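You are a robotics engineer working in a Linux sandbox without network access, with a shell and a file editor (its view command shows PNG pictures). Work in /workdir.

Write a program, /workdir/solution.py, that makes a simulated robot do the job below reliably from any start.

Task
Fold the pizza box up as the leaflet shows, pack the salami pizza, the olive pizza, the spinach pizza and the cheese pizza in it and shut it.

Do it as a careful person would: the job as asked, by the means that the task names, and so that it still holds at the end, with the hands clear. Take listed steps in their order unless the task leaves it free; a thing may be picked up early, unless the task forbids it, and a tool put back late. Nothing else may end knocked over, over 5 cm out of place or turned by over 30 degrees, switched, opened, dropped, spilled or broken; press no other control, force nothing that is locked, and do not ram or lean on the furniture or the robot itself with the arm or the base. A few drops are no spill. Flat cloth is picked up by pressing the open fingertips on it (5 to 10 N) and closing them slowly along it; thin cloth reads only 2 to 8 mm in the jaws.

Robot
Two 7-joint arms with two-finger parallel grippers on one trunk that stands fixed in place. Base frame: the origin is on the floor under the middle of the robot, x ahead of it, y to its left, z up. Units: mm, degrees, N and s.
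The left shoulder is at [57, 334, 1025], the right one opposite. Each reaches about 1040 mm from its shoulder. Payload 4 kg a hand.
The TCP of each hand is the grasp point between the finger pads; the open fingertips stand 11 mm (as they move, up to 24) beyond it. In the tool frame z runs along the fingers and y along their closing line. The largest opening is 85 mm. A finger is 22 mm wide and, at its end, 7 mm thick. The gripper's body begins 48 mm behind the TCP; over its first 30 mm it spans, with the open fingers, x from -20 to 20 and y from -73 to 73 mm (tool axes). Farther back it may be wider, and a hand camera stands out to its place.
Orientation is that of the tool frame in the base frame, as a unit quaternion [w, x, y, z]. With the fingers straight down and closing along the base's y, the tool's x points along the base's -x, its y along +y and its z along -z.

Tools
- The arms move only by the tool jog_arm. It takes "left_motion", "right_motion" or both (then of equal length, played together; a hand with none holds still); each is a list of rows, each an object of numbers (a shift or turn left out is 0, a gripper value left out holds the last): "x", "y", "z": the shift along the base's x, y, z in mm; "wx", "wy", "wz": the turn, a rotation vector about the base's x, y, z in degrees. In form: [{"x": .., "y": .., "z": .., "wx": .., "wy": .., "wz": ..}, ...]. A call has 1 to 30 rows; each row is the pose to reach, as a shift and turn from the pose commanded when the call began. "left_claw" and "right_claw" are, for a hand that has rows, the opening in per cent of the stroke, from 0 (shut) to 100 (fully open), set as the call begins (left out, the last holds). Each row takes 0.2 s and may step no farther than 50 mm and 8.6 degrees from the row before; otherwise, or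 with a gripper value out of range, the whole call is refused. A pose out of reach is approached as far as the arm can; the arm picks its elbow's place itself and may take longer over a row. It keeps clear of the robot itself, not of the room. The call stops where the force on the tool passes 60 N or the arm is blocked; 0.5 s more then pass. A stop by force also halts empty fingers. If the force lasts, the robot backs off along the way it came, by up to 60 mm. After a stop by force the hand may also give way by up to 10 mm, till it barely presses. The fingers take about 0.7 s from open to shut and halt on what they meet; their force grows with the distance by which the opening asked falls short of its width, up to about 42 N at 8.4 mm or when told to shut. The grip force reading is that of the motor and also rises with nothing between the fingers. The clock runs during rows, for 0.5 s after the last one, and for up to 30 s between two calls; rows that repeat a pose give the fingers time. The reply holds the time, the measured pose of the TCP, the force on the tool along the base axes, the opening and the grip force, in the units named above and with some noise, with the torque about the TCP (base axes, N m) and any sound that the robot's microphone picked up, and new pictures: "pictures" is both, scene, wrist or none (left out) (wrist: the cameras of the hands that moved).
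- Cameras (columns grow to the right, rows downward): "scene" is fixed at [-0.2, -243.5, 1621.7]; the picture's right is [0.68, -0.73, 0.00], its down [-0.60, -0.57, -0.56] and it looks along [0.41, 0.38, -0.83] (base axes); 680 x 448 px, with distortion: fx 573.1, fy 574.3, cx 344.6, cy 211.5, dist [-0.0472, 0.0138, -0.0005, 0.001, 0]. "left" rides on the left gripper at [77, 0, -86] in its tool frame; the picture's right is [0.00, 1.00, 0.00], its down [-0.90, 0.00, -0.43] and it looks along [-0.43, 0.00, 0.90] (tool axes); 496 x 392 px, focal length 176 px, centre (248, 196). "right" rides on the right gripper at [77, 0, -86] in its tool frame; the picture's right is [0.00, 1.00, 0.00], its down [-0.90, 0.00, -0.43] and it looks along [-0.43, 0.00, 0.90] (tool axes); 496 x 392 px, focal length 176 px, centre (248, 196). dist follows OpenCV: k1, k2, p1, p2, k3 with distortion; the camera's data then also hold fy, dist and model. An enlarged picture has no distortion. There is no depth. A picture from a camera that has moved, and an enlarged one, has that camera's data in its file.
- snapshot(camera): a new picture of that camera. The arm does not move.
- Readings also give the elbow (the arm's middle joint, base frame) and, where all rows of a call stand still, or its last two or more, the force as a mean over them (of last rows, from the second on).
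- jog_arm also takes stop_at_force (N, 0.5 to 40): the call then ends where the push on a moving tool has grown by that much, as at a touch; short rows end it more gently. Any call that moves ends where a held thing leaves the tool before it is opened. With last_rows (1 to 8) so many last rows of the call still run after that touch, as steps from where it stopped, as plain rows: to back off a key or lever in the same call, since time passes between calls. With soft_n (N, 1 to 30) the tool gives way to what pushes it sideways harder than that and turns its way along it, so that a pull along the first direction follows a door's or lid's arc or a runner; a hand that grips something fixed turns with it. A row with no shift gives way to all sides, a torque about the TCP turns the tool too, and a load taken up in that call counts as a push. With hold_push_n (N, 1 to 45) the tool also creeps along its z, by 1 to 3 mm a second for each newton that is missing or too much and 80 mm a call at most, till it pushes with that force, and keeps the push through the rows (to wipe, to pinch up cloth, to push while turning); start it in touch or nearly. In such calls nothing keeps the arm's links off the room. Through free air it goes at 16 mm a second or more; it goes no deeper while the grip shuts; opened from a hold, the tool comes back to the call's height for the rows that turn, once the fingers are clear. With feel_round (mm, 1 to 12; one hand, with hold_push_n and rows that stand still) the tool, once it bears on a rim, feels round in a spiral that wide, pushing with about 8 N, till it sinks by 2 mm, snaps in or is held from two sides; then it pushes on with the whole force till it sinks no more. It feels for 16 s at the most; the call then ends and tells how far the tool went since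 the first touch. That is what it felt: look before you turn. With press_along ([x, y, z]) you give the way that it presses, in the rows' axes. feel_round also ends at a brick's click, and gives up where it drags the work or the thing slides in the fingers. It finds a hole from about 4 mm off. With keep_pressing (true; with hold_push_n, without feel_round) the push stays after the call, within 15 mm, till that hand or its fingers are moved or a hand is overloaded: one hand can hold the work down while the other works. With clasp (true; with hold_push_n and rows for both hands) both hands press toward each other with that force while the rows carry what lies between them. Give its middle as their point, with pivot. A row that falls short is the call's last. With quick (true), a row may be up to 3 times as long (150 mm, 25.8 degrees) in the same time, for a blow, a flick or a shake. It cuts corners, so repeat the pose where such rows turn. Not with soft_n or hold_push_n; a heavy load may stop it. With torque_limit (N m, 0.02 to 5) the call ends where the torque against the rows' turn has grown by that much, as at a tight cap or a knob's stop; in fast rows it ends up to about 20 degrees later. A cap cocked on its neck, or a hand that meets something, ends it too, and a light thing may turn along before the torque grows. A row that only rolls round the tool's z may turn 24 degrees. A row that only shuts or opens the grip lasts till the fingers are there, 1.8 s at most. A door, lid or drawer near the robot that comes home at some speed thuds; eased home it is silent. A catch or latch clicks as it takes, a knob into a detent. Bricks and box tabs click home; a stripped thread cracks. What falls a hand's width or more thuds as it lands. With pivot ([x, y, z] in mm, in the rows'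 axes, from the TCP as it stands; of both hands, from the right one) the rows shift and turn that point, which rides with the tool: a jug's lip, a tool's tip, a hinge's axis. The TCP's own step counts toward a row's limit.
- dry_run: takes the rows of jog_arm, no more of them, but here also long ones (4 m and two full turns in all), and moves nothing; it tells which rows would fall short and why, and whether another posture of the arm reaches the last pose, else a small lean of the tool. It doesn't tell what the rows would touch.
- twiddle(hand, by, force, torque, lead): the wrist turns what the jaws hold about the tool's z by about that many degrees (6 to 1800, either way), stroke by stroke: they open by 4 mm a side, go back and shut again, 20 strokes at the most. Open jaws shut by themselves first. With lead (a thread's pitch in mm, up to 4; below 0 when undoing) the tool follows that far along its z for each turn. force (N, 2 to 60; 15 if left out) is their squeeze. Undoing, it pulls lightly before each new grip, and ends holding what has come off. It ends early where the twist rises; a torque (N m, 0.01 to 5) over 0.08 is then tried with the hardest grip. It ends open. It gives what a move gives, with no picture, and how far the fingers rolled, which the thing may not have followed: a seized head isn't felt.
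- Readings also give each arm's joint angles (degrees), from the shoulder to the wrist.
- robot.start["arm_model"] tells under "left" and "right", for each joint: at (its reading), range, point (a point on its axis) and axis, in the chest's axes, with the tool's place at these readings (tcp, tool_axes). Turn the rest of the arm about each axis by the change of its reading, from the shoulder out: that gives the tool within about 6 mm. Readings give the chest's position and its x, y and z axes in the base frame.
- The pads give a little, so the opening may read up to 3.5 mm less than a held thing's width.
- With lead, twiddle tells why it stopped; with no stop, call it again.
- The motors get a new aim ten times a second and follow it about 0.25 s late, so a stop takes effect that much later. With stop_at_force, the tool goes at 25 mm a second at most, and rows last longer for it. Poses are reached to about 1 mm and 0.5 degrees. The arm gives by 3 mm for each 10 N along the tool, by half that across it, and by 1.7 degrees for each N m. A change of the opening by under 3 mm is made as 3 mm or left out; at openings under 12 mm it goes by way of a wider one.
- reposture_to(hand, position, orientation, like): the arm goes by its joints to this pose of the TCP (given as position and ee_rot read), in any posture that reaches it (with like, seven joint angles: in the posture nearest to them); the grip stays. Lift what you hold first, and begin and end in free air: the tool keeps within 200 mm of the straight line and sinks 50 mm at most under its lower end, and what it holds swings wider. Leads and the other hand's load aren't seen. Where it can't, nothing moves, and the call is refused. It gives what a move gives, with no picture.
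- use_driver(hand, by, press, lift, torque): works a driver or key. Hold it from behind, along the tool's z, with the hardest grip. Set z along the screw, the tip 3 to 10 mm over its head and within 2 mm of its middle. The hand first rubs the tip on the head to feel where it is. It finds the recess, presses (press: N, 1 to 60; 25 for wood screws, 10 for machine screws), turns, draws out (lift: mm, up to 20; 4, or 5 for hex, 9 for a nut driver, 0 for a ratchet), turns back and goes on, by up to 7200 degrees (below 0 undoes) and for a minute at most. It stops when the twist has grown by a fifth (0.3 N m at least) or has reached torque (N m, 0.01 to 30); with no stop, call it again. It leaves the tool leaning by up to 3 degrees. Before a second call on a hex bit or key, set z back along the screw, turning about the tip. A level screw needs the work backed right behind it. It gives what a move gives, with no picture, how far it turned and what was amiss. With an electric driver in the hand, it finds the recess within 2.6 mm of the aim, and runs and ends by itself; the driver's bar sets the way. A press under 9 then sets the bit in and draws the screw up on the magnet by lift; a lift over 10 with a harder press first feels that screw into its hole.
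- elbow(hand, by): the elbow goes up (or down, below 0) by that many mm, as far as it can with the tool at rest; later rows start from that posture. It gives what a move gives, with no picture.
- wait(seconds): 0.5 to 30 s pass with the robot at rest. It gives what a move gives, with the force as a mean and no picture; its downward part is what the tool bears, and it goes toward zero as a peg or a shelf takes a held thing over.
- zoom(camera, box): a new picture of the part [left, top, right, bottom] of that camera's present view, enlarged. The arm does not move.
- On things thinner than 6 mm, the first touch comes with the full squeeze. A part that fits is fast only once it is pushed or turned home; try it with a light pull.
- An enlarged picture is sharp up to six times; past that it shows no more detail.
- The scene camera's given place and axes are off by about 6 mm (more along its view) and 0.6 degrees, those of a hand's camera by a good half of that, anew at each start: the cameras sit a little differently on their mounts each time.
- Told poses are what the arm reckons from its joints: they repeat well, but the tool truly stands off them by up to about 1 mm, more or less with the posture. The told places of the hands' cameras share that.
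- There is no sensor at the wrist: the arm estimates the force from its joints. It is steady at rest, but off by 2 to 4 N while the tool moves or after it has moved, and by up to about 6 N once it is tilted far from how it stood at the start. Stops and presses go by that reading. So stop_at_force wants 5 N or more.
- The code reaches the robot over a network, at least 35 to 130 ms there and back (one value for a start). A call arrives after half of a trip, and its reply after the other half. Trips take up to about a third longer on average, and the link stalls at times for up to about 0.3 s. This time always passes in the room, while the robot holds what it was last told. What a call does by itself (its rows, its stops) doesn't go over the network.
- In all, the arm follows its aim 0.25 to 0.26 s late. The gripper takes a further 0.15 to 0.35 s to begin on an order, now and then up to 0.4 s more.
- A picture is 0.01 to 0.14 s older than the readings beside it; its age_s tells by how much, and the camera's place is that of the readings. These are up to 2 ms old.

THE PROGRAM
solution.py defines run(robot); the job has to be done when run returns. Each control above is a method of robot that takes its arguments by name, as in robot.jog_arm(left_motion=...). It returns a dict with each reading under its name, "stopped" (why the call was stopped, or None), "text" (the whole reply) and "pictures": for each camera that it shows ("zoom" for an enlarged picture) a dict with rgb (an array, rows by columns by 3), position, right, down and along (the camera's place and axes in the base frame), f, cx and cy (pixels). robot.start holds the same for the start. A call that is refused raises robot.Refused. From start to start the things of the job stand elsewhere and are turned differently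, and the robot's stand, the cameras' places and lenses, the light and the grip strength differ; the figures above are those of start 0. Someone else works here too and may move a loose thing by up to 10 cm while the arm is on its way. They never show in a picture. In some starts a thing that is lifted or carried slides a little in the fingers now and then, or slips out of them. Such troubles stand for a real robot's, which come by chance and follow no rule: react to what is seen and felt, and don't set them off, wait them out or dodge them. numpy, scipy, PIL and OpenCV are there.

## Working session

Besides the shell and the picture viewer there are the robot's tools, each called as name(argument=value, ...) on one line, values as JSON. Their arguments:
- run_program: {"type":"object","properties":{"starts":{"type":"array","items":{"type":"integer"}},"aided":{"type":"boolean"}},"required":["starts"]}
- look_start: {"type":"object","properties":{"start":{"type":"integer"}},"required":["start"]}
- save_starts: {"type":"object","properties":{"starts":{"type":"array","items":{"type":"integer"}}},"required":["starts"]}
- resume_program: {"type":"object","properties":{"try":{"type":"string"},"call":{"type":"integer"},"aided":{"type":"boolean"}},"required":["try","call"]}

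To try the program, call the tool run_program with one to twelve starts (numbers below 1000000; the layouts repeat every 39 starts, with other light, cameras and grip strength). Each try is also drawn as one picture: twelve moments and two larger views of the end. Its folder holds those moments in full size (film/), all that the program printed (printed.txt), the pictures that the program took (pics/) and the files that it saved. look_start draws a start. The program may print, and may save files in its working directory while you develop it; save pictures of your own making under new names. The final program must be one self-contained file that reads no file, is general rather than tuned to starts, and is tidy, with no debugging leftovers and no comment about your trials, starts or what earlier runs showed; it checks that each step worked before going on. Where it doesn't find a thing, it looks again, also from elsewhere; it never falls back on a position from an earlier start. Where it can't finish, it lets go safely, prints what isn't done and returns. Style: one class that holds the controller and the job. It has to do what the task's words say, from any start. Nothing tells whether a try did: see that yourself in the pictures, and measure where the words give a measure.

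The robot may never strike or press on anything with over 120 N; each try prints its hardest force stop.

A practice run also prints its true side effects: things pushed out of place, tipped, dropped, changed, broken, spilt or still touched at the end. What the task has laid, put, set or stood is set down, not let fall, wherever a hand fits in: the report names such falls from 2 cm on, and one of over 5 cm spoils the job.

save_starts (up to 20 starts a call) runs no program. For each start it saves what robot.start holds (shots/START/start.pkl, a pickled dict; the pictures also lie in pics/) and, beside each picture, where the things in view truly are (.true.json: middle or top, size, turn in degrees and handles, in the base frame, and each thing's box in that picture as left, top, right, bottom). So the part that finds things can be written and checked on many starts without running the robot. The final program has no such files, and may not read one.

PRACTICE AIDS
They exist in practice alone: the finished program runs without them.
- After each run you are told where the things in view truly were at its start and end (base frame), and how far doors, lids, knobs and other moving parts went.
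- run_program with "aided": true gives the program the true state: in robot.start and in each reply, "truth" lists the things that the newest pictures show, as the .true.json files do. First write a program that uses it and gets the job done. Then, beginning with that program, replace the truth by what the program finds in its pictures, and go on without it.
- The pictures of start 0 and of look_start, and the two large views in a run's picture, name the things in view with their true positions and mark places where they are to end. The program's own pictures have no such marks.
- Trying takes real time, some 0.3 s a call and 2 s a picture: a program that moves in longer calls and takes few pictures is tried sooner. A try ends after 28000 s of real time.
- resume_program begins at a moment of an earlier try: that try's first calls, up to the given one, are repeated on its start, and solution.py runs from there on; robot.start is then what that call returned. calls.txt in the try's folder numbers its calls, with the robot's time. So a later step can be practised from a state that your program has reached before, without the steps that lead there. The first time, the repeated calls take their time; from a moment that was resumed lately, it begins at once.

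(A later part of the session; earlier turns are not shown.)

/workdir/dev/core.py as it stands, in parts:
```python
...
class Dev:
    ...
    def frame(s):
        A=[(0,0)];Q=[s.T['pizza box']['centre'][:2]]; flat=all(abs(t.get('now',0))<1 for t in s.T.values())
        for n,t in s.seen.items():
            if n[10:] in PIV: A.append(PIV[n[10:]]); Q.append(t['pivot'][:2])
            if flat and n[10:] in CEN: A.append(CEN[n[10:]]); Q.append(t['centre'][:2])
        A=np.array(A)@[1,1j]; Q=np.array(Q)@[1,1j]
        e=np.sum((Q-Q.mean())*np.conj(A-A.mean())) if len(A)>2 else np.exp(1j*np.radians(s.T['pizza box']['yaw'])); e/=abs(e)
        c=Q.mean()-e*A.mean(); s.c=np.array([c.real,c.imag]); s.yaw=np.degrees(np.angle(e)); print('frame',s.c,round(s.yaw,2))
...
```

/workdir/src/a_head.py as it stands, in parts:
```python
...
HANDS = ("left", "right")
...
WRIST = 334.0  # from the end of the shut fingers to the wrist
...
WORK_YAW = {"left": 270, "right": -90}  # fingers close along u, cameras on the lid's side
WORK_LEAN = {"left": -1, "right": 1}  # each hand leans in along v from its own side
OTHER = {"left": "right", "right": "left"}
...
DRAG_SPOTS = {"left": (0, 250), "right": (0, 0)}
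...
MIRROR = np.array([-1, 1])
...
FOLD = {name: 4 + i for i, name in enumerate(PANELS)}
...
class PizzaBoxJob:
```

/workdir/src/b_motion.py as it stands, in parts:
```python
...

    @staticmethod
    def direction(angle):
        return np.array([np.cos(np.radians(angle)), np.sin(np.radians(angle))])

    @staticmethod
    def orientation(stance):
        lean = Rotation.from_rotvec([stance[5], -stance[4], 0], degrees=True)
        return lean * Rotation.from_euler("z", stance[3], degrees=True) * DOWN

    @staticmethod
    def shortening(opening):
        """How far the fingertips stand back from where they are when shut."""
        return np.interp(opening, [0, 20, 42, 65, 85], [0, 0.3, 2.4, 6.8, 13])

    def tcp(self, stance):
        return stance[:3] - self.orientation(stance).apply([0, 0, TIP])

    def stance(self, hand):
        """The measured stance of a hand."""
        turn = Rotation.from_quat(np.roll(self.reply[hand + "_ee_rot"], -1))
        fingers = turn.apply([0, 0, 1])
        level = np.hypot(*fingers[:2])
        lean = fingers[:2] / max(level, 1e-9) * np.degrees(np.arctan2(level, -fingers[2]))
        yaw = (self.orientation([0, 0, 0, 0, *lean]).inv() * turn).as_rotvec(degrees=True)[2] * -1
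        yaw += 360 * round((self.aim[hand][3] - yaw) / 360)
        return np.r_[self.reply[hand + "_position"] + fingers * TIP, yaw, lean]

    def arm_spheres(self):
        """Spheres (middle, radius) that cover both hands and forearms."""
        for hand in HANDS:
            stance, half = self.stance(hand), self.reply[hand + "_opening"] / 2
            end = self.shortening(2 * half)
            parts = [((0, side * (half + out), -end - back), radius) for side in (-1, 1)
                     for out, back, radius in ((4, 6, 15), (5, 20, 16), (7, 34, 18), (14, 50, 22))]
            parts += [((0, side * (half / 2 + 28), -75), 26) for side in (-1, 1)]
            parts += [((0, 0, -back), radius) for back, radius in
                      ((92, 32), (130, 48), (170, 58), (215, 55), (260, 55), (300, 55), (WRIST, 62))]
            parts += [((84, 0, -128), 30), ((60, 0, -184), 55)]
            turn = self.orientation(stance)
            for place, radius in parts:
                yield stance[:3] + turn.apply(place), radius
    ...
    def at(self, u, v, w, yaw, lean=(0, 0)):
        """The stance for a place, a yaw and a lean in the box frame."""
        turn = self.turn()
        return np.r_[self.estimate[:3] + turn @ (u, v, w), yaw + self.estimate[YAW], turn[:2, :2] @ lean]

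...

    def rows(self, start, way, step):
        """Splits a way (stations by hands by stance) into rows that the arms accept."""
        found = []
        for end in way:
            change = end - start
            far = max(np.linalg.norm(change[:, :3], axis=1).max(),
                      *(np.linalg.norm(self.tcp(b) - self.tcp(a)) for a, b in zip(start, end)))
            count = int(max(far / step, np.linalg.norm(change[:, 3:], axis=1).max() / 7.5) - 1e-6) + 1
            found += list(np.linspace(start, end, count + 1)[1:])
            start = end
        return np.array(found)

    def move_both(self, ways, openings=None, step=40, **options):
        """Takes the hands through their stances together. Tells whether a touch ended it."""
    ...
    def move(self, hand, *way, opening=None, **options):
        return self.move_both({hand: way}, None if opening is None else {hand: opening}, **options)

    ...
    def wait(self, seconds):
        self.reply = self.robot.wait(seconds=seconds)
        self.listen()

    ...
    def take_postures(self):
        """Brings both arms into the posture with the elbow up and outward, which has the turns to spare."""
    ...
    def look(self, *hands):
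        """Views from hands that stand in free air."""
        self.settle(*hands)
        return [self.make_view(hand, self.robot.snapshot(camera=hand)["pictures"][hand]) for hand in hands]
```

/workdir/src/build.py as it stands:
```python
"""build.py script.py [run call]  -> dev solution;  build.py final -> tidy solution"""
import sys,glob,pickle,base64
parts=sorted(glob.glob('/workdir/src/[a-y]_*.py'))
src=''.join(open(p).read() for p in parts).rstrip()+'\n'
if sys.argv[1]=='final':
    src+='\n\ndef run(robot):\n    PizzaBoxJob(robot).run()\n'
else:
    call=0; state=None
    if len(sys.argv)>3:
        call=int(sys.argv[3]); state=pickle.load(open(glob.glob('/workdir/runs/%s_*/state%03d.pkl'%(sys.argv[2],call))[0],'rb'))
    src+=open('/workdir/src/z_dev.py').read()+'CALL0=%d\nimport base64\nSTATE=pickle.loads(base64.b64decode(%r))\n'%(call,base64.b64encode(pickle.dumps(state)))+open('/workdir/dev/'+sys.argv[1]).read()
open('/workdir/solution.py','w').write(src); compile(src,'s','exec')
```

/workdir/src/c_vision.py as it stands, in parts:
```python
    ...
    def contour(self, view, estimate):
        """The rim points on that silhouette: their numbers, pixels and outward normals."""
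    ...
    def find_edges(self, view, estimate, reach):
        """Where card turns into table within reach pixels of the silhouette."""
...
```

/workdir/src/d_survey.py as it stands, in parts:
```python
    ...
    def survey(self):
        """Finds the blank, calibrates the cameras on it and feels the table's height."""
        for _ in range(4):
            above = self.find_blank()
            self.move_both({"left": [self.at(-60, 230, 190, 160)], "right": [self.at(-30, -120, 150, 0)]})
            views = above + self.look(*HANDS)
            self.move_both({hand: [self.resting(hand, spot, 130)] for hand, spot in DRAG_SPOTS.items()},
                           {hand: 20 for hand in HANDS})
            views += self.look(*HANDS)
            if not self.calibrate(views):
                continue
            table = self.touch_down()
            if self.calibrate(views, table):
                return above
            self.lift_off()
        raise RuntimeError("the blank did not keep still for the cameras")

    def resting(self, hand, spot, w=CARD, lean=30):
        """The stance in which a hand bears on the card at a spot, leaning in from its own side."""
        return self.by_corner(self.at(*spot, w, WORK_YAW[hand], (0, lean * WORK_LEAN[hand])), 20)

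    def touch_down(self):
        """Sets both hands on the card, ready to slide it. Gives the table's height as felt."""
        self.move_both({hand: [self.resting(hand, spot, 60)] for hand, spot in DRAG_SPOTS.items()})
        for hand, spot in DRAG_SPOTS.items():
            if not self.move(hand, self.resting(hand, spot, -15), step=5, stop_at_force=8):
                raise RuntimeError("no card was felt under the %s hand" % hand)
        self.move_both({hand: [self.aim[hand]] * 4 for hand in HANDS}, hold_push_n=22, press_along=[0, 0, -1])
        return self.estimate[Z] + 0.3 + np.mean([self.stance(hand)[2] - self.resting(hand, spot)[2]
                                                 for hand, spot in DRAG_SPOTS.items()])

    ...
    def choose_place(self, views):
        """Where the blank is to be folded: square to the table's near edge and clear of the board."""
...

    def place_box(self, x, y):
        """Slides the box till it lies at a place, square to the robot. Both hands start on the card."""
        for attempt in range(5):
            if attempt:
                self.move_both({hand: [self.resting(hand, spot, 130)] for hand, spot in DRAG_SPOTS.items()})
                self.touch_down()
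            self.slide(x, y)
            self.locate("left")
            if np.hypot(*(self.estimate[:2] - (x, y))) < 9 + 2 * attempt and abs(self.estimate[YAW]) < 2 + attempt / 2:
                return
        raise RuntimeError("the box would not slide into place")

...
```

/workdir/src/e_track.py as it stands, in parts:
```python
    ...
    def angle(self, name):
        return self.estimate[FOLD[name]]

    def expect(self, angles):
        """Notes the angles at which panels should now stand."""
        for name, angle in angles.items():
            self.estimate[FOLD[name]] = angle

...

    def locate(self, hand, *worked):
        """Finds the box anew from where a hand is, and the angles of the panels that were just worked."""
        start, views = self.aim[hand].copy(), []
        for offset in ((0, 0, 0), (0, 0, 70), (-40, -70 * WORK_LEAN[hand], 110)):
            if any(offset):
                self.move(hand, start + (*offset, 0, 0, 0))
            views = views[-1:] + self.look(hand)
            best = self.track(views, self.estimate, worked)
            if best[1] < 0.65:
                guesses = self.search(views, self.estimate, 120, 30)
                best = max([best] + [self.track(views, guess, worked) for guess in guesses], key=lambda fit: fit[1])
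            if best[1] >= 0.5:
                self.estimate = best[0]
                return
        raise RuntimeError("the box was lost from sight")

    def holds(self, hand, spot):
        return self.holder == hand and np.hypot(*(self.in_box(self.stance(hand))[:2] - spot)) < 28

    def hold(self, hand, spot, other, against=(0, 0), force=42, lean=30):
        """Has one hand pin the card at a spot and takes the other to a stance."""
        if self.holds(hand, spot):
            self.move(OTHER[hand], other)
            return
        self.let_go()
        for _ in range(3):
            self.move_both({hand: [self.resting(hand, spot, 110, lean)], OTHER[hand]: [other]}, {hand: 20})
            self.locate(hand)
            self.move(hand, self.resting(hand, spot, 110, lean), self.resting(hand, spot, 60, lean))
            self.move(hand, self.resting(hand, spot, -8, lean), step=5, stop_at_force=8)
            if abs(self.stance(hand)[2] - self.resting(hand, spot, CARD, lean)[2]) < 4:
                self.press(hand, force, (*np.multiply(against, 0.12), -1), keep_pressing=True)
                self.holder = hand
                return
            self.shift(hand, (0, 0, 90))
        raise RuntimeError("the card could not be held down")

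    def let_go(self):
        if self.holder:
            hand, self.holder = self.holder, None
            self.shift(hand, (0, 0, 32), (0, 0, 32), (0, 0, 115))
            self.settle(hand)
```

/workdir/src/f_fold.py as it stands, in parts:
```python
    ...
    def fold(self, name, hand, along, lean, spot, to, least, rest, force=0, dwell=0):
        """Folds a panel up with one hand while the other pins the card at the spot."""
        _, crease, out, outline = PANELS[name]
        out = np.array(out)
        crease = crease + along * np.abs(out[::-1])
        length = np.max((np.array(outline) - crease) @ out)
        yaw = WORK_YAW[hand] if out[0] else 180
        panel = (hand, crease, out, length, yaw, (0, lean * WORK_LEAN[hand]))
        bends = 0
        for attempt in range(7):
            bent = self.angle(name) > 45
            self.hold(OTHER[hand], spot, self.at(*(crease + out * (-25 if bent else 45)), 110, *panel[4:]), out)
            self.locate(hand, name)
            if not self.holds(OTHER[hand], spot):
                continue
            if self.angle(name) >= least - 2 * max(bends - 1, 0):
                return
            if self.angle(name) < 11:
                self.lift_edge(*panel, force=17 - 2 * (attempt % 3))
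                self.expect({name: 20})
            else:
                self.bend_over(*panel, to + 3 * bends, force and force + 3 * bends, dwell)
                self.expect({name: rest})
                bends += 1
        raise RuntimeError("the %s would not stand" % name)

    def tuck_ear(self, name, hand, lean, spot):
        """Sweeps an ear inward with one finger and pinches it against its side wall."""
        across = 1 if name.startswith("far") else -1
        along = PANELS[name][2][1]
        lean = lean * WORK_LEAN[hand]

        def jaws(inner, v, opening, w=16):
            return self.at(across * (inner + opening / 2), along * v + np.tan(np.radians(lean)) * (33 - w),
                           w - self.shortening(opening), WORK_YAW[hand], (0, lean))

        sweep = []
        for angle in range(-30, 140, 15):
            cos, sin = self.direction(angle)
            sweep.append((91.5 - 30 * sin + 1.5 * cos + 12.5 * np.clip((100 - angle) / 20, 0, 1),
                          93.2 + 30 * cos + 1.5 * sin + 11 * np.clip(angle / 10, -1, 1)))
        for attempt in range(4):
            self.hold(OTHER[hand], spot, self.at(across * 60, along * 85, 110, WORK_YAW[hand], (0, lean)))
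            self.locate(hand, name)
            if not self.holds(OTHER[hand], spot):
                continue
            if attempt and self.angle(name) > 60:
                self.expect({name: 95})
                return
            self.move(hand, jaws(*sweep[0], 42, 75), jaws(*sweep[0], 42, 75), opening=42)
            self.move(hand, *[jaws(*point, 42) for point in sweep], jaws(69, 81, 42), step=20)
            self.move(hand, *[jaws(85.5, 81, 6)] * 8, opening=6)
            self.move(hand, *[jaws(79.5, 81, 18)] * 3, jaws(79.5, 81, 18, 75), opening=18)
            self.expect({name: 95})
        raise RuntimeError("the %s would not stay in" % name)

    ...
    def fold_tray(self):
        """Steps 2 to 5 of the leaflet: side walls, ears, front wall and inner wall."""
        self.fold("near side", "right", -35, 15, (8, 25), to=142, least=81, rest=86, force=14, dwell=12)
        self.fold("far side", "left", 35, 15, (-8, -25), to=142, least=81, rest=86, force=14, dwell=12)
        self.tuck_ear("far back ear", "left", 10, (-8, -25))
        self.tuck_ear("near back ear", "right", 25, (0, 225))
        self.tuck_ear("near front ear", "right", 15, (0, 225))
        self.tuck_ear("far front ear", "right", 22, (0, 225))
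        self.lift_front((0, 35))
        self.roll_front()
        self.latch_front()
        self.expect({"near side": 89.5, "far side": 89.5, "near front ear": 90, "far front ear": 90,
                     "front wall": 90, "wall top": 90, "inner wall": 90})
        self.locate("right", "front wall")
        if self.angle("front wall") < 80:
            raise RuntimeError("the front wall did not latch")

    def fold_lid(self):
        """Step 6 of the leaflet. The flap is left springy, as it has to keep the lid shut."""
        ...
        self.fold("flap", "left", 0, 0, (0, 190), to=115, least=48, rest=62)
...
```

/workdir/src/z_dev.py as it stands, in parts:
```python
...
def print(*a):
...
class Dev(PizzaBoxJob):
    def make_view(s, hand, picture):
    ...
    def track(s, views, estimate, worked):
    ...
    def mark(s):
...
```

View /workdir/runs/039_start30/film.png

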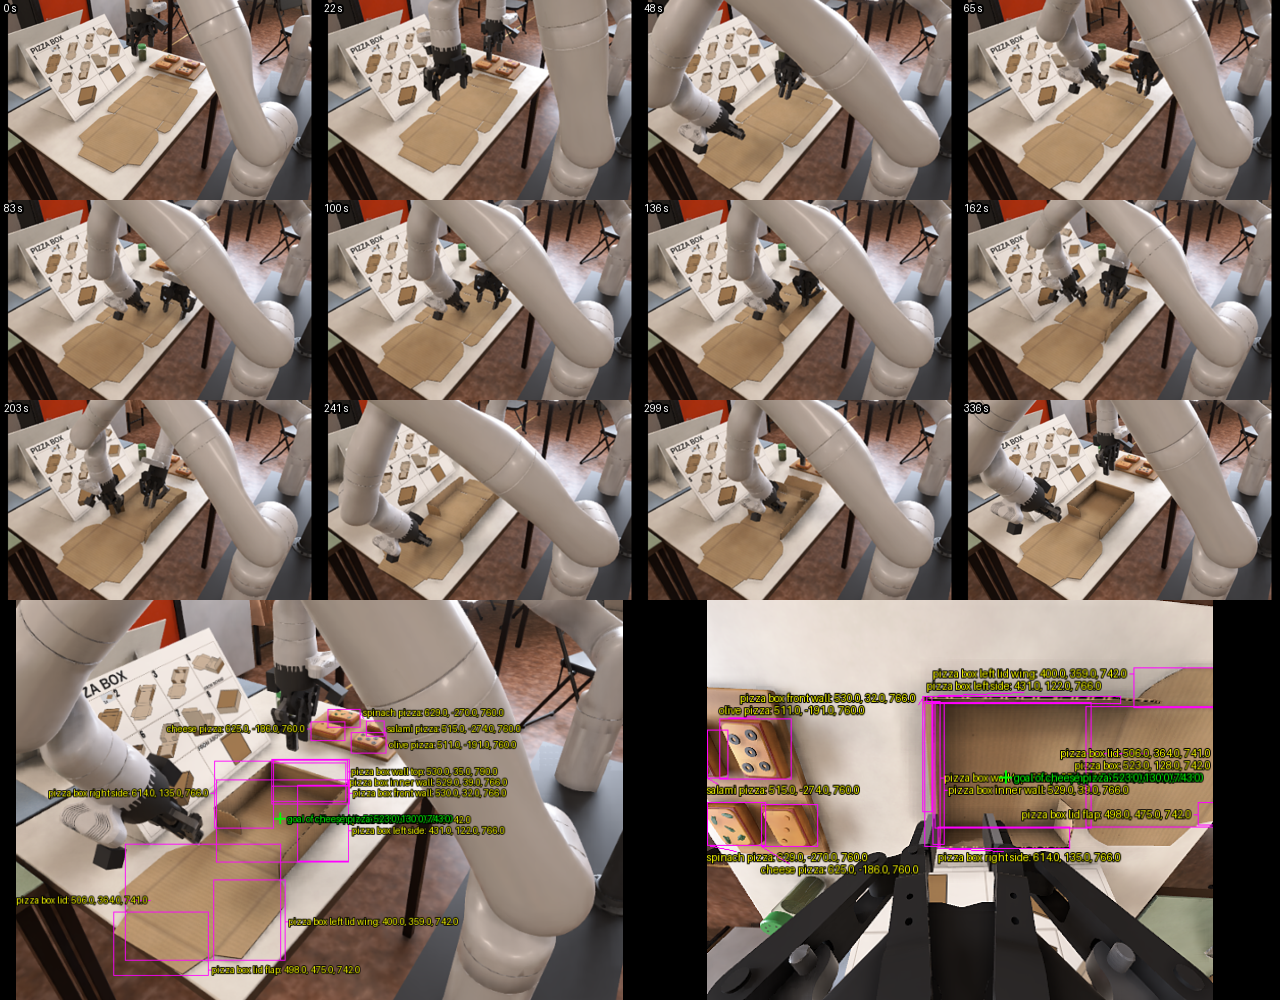

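```bash
cd /workdir && cat > tmp/off.py <<'E'
import pickle,json,glob,time,sys
exec(''.join(open(p).read() for p in sorted(glob.glob('/workdir/src/[a-y]_*.py'))))
np.set_printoptions(precision=1,suppress=True,linewidth=200)
class Rb: pass
def load(run,n,j=None):
    rec=pickle.load(open('/workdir/runs/%s/v%03d.pkl'%(run,n),'rb'))
    r=Rb(); r.start=rec['reply']; k=PizzaBoxJob(r); vars(k).update(rec['state']); k.estimate=rec['estimate'].copy()
    pic=dict(rec['picture'],rgb=cv2.imdecode(rec['picture']['rgb'],1))
    v=k.make_view(rec['hand'],pic); v['rgb']=pic['rgb']
    return k,v,rec
def overlay(j,v,e):
    im=np.clip(v['colour']*200,0,255).astype(np.uint8)[:,:,::-1].copy(); im[~v['free']]//=2; im[~v['free'],0]+=60
    c,p,n=j.contour(v,e); c2,p2,n2,_=j.find_edges(v,e,3)
    for q in p: im[int(q[1]+.5),int(q[0]+.5)]=(0,0,255)
    for q in p2: im[int(q[1]+.5),int(q[0]+.5)]=(0,255,0)
    return im
E
cat > tmp/t1.py <<'E'
exec(open('/workdir/tmp/off.py').read())
ims=[]
for run,a,b in (('039_start7',71,79),('039_start35',81,89)):
    j,v1,_=load(run,a); k,v2,_=load(run,b)
    for ex in (0,20,86):
        e=k.estimate.copy(); e[FOLD['far side']]=ex
        r=k.track([v1,v2],e,['far side']); print(run,ex,r[0][:4],r[0][FOLD['far side']],r[1])
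    ims+=[overlay(k,v1,r[0]),overlay(k,v2,r[0])]
cv2.imwrite('/workdir/tmp/a.png',np.vstack([np.hstack(ims[:2]),np.hstack(ims[2:])]))
E
python3 tmp/t1.py
```

```text
039_start7 0 [349.  180.7 740.    1.6] 3.352793637694804 0.7987012987012987
039_start7 20 [349.  180.7 740.    1.6] 3.366230846857861 0.801948051948052
039_start7 86 [349.  180.7 740.    1.6] 3.563310923437522 0.8025889967637541
039_start35 0 [395.3 347.4 740.8  -1.4] 3.3426027239495957 0.8316831683168316
039_start35 20 [395.3 347.4 740.8  -1.4] 3.3532299408740514 0.8372093023255814
039_start35 86 [395.3 347.4 740.8  -1.4] 3.538369381999422 0.8300653594771242
```

View /workdir/tmp/a.png

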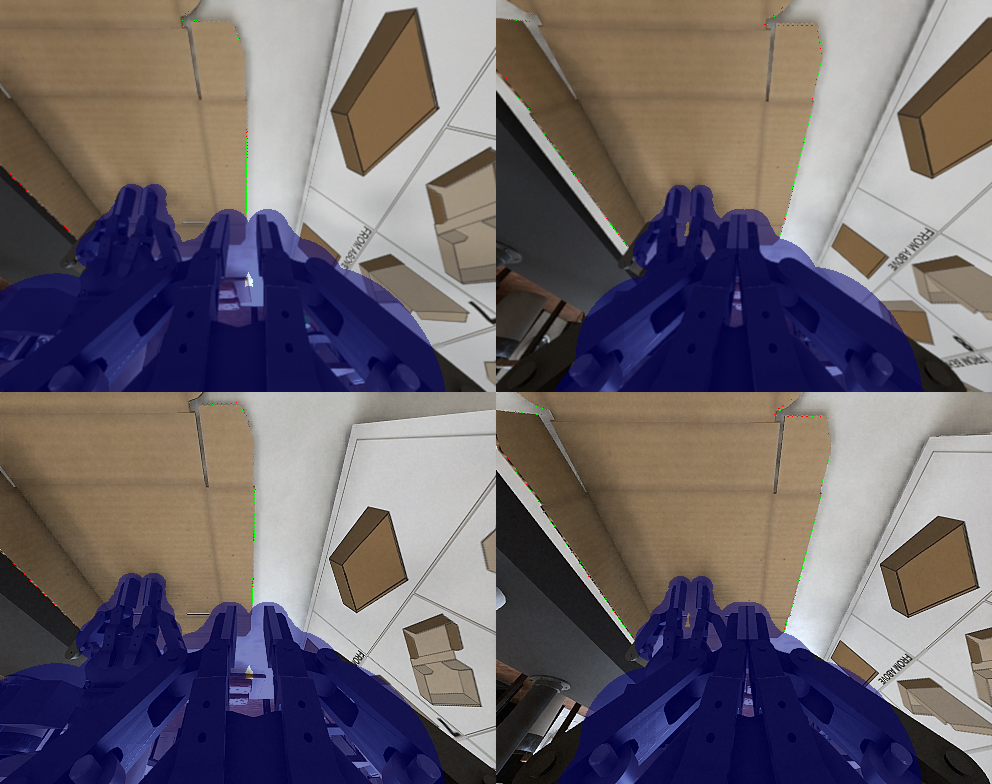

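```bash
cd /workdir && python3 - <<'E'
def sub(p,a,b,n=1):
    s=open(p).read(); assert s.count(a)>=1,(p,a); open(p,'w').write(s.replace(a,b))
p='src/e_track.py'
sub(p,'''    def locate(self, hand, *worked):
        """Finds the box anew from where a hand is, and the angles of the panels that were just worked."""
        start, views = self.aim[hand].copy(), []
        for offset in ((0, 0, 0), (0, 0, 70), (-40, -70 * WORK_LEAN[hand], 110)):
''','''    def locate(self, hand, *worked, also=None):
        """Finds the box anew, and the angles of the worked panels, from where a hand is and maybe a second stance."""
        views = []
        if also is not None:
            views = self.look(hand)
            self.move(hand, also)
        start = self.aim[hand].copy()
        for offset in ((0, 0, 0), (0, 0, 70), (-40, -70 * WORK_LEAN[hand], 110)):
''')
sub(p,"np.multiply(against, 0.12)","np.multiply(against, 0.35)")
p='src/f_fold.py'
sub(p,'''        for attempt in range(7):
            bent = self.angle(name) > 45
            self.hold(OTHER[hand], spot, self.at(*(crease + out * (-25 if bent else 45)), 110, *panel[4:]), out)
            self.locate(hand, name)
''','''        for attempt in range(10):
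            self.hold(OTHER[hand], spot, self.at(*(crease - out * 25), 110, *panel[4:]), out)
            self.locate(hand, name, also=self.at(*(crease + out * 55), 110, *panel[4:]))
''')
sub(p,"force=17 - 2 * (attempt % 3))","force=(15, 13, 17)[attempt % 3])")
sub(p,'''            return self.at(across * (inner + opening / 2), along * v + np.tan(np.radians(lean)) * (33 - w),
                           w - self.shortening(opening), WORK_YAW[hand], (0, lean))
''','''            return self.at(across * (inner + opening / 2), along * v + np.tan(np.radians(lean)) * (16 - w),
                           w - self.shortening(opening), WORK_YAW[hand], (0, lean))
''')
sub(p,"self.at(across * 60, along * 85, 110,","self.at(across * 25, along * 85, 110,")
sub(p,"jaws(69, 81, 42)","jaws(69, 79, 42)")
sub(p,"jaws(85.5, 81, 6)","jaws(85.5, 78, 6)")
sub(p,"jaws(79.5, 81, 18)] * 3, jaws(79.5, 81, 18, 75)","jaws(79.5, 78, 18)] * 3, jaws(79.5, 78, 18, 75)")
sub(p,'''        self.tuck_ear("near back ear", "right", 25, (0, 225))
''','''        if self.reaches("right", self.at(-110, 135, 16, 0, (0, 5))):
            self.tuck_ear("near back ear", "right", 5, (0, 225))
        else:
            self.tuck_ear("near back ear", "left", self.least_lean("left", 10, (-140, 108, 16), (-89, 78, 16)), (-8, -25))
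''')
p='src/b_motion.py'
sub(p,'''    def rows(self, start''','''    def reaches(self, hand, stance):
        """Whether the wrist is neither too near to the shoulder in that stance, nor too far from it."""
        shoulder = np.add(self.reply["chest position"], (57, -334 * WORK_LEAN[hand], 0))
        return 258 < np.linalg.norm(stance[:3] - self.orientation(stance).apply([0, 0, WRIST]) - shoulder) < 720

    def least_lean(self, hand, lean, *places):
        """The least lean, from a given one on, with which a hand reaches places in the box frame."""
        while lean < 32 and not all(self.reaches(hand, self.at(*place, 0, (0, lean * WORK_LEAN[hand])))
                                    for place in places):
            lean += 2
        return lean

    def rows(self, start''')
E
python3 - <<'E'
import pickle
s=pickle.load(open('/workdir/shots/3/start.pkl','rb')); print([k for k in s]); print(s.get('chest position'), s['arm_model']['left'][1] if isinstance(s['arm_model']['left'],list) else {k:(v if k!='joints' else v[:2]) for k,v in s['arm_model']['left'].items()})
r=pickle.load(open('/workdir/runs/039_start30/v107.pkl','rb'))['reply']; print([k for k in r])
E
```

```text
['stopped', 'text', 'time_s', 'left_position', 'left_ee_rot', 'left_wrist_force', 'left_ft_torque', 'left_opening', 'left_grip_force', 'left_joint angles', 'left_elbow', 'right_position', 'right_ee_rot', 'right_wrist_force', 'right_ft_torque', 'right_opening', 'right_grip_force', 'right_joint angles', 'right_elbow', 'chest position', 'chest axes', 'pictures', 'arm_model']
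[0.2, -0.1, 1024.8] {'at': [3.08, 10.41, -20.74, 89.51, 3.72, 80.74, 155.9], 'range': [[-175.0, 175.0], [-126.0, 126.0], [-175.0, 175.0], [2.0, 145.0], [-175.0, 175.0], [-117.0, 117.0], [-175.0, 175.0]], 'point': [[60.0, 330.0, -128.4], [60.3, 335.4, 0.0], [98.6, 339.7, 206.9], [134.0, 331.8, 414.2], [319.3, 242.0, 381.2], [414.6, 199.1, 364.2], [414.6, 199.0, 196.7]], 'axis': [[0.0, 0.0, -1.0], [0.0537, 0.9986, 0.0], [0.1804, -0.0097, 0.9835], [0.398, 0.9152, -0.064], [0.901, -0.403, -0.1606], [0.4083, 0.9128, 0.0001], [0.0003, 0.0, -1.0]], 'slides': [False, False, False, False, False, False, False], 'tcp': [414.7, 199.0, 54.7], 'tool_axes': [[-1.0, 0.0001, -0.0003], [0.0001, 1.0, 0.0], [0.0003, 0.0, -1.0]]}
['stopped', 'text', 'time_s', 'left_position', 'left_ee_rot', 'left_wrist_force', 'left_mean force', 'left_ft_torque', 'left_opening', 'left_grip_force', 'left_joint angles', 'left_elbow', 'right_position', 'right_ee_rot', 'right_wrist_force', 'right_mean force', 'right_still pressing with', 'right_ft_torque', 'right_opening', 'right_grip_force', 'right_joint angles', 'right_elbow', 'chest position', 'chest axes']
```

```bash
cd /workdir && sed -n '/^def script/,$p;/^def run/,$p' runs/035_start18/solution.py | tail -45; grep -n -E "grip|raise|swing|T:" runs/035_start18/log.txt | sed -E 's/ +/ /g' | cut -c1-160 | sed -n 14,60p
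```

```text
def run(robot):
    s=Dev(robot,(180,-90)); s.frame(); B=s.B
    over(s,'left',(0,328),(0,1),40,180,(0,0),to=118)
    unhold(s,'right'); s.frame()
    s.go(left=[B(0,290,120,270,0,-30)],right=[B(-110,200,120,-90,0,20)])
    hold(s,'left',0,280,270,0,-30)
    hg=lift(s,'right',(-87.4,215),(-1,0),39.8,-90,(0,20)); s.frame()
    over(s,'right',(-87.4,215),(-1,0),39.8,-90,(0,20),to=148,press=13,dwell=8)
    ear2(s,'right',-1,1,-90,10,frm=50,dwell=2)
    ear2(s,'right',1,1,-90,10,frm=50,dwell=2)
    unhold(s,'left',150); s.frame()
    s.go(left=[B(84,300,120,270,0,-30)],right=[B(0,-40,120,-90,0,35)])
    hold(s,'right',0,-40,-90,0,35,n=25)
    s.frame()
    G=lambda b,d=16:B(85,*lidpt(b,0,125,d),270,0,b-35)
    s.L(G(0,70),G(0),lc=40)
    s.L(G(0),G(0),G(0),lc=0,tag='pinch')
    s.L(*[G(b) for b in (10,20,30,40,52)],step=20,tag='raise')
    s.L(*[G(b) for b in (45,35,25,15,15)],step=20,tag='back')
    s.L(G(15),G(15),G(15),lc=40); s.L(G(15,80))
    P=swing(s)
    s.L(B(0,370,150,270),B(0,355,30,270),lc=0)
    s.L(*[P(x) for x in range(15,100,6)],step=25,tag='up'); W(s,15); look(s)
    s.L(*[P(x) for x in range(90,39,-10)],B(0,330,260,270),step=25,tag='back'); look(s)
    unhold(s,'right',120); look(s); s.frame()
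    s.R(B(0,-200,140,-45))
    for n,u,v,g in (('salami',36,39.5,50),('olive',-36,39.5,49),('spinach',36,-36.5,47.5),('cheese',-36,-36.5,45)):
        pizza(s,'right',n,u,v,g)
    s.R(B(0,-200,140,-45)); s.shot('packed',at=(0,0,60),rad=220)
    print([(n,s.inB(np.r_[t['centre'],t['yaw'],0,0])) for n,t in s.T.items() if n.endswith(' pizza')])
37: T: Lback_ear=138.3
39: T: Lback_ear=172.0 Lside=89.5
41: T: lid=0.7 Lback_ear=102.9 back_wall=-0.9
43: T: Lback_ear=98.1 Rfront_ear=89.6
45: T: Rback_ear=134.7 lid=0.0 back_wall=-0.0
47: T: Rback_ear=170.6 lid=0.3 Rside=89.8 back_wall=-0.4
49: T: lid=1.1 Rback_ear=98.6 Rside=89.6 back_wall=-1.4
51: T: box [426.0, 124.0, 742.0] yaw 11.0 tilt 0 lid=0.9 Rback_ear=97.3 back_wall=-1.2
55: T: front_wall=89.4
57: T: box [426.0, 124.0, 741.0] yaw 11.0 tilt 0 Rback_ear=97.2
61: T: lid=-0.8
63: T: Rlid_wing=90.1 lid=-0.7
64:#37 335s raise L [ 84.1 193.2 147.1 270.2 0. 17.7] F[-1.6 4. -1.1] o3.1 g39 stops so far: 1, the hardest at 60 N
65: T: box [426.0, 125.0, 741.0] yaw 12.0 tilt 0 Rlid_wing=90.6 lid=3.3
67: T: box [427.0, 125.0, 741.0] yaw 11.0 tilt 0 Rlid_wing=90.7 lid=-0.4
69: T: Rlid_wing=90.6 lid=-0.9
72: T: Llid_wing=102.6
74: T: lid_flap=66.0 lid=12.1
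75: T: back_wall=90.8
77: T: wall_top=92.5 lid_flap=65.9 back_wall=39.6 lid=-0.3
79: T: back_wall=39.5 lid=-0.4
84:#52 377s grip R [-135. -375. 11.7 -15.1 0. 0.1] F[ 0.3 2.5 -3.9] o50.9 g1 stops so far: 1, the hardest at 60 N
90:#58 390s grip R [-118.2 -293.7 12.3 -13. -0.1 -0.1] F[-1.7 2.7 -0.7] o49.2 g1 stops so far: 1, the hardest at 60 N
96:#64 404s grip R [ -24.2 -398.8 12.9 -10.9 -0.1 -0.1] F[-2.2 1.8 -0.7] o47.2 g2 stops so far: 1, the hardest at 60 N
102:#70 419s grip R [ -6.4 -317.5 13. -9. 0.1 0.1] F[-1.7 2.4 -0.1] o43.9 g3 stops so far: 1, the hardest at 60 N
109: T: Lfront_ear=89.6
```

```bash
cd /workdir && python3 - <<'E'
def sub(p,a,b,n=1):
    s=open(p).read(); assert s.count(a)>=1,(p,a); open(p,'w').write(s.replace(a,b))
p='src/d_survey.py'
sub(p,'''    def place_box(self, x, y):
        """Slides the box till it lies at a place, square to the robot. Both hands start on the card."""
        for attempt in range(5):
            if attempt:
''','''    def place_box(self, x, y, touching=False):
        """Slides the box till it lies at a place, square to the robot."""
        for attempt in range(5):
            if attempt or not touching:
''')
sub(p,"self.move_both({hand: [self.resting(hand, spot, 130)] for hand, spot in DRAG_SPOTS.items()})\n                self.touch_down()","self.hover()\n                self.touch_down()")
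sub(p,'''            self.move_both({hand: [self.resting(hand, spot, 130)] for hand, spot in DRAG_SPOTS.items()},
                           {hand: 20 for hand in HANDS})
''','''            self.hover()
''')
sub(p,'''    def touch_down(self):''','''    def hover(self):
        self.move_both({hand: [self.resting(hand, spot, 130)] for hand, spot in DRAG_SPOTS.items()},
                       {hand: 20 for hand in HANDS})

    def touch_down(self):''')
p='src/f_fold.py'
s=open(p).read().rstrip()+'''

    @staticmethod
    def on_lid(wall, crease, along, inward):
        """The (v, w) of a place along the lid and inward of it, at these angles of back wall and lid crease."""
        way = PizzaBoxJob.direction(wall + crease)
        return (96.6, 1.5) + 48.1 * PizzaBoxJob.direction(wall) + along * way + inward * MIRROR * way[::-1]

    def raise_lid(self):
        """Step 7 of the leaflet: lifts the lid by a wing, then pushes it upright till the back crease sets."""

        def on_wing(wall, inward=16):
            return self.at(87.4 - 0.14 * inward, *self.on_lid(wall, 0, 125, inward), 270, (8, wall - 35))

        def behind(wall):
            return self.at(0, *self.on_lid(wall, 0, 183.3, -1.5) + (11, -22), 270)

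        for _ in range(7):
            wall = self.angle("back wall")
            self.hold("right", (0, -35), self.at(60, 300, 130 + 3 * wall, 270, (0, -15)), force=25, lean=35)
            self.locate("left", "back wall", also=self.at(-20, 170, 130 + 3 * wall, 270, (0, -15)))
            wall = self.angle("back wall")
            if not self.holds("right", (0, -35)):
                continue
            if wall > 28:
                return
            if wall < 9:
                self.move("left", on_wing(wall, 90), on_wing(wall, 90), on_wing(wall), opening=34)
                self.move("left", *[on_wing(wall)] * 3, opening=0)
                self.move("left", *map(on_wing, (10, 20, 30, 40, 52, 45, 35, 25, 15, 15)), step=20)
                self.move("left", *[on_wing(15)] * 3, on_wing(15, 90), opening=34)
                self.expect({"back wall": 14})
            else:
                self.move("left", self.at(0, 385, 170, 270), self.at(0, 365, 25, 270), opening=0)
                self.move("left", *map(behind, np.linspace(wall, 99, 15)), step=25)
                self.wait(15)
                self.move("left", *map(behind, range(90, 39, -10)), self.at(0, 330, 260, 270), step=25)
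                self.expect({"back wall": 40})
        raise RuntimeError("the lid could not be raised")
'''
open(p,'w').write(s+'\n')
E
cat > dev/s2.py <<'E'
def script(j):
    j.take_postures()
    above=j.survey(); x,y=j.choose_place(above); print('place',x,y,'board',j.board_edge); j.place=x,y
    j.place_box(x,y,touching=True)
    j.fold_tray()
    j.place_box(x,min(max(j.board_edge+145,100),y-60))
    j.fold_lid()
    j.raise_lid()
    j.let_go(); j.mark()
    for dx,dy,h,yaw in ((0,0,190,0),(40,0,150,-90),(-50,-40,120,0),(70,40,120,0)):
        j.move('right',np.r_[x+dx,j.board_edge-100+dy,740+h,yaw,0,0],opening=85); j.look('right')
E
python3 src/build.py s2.py
```

```text
(no output)
```

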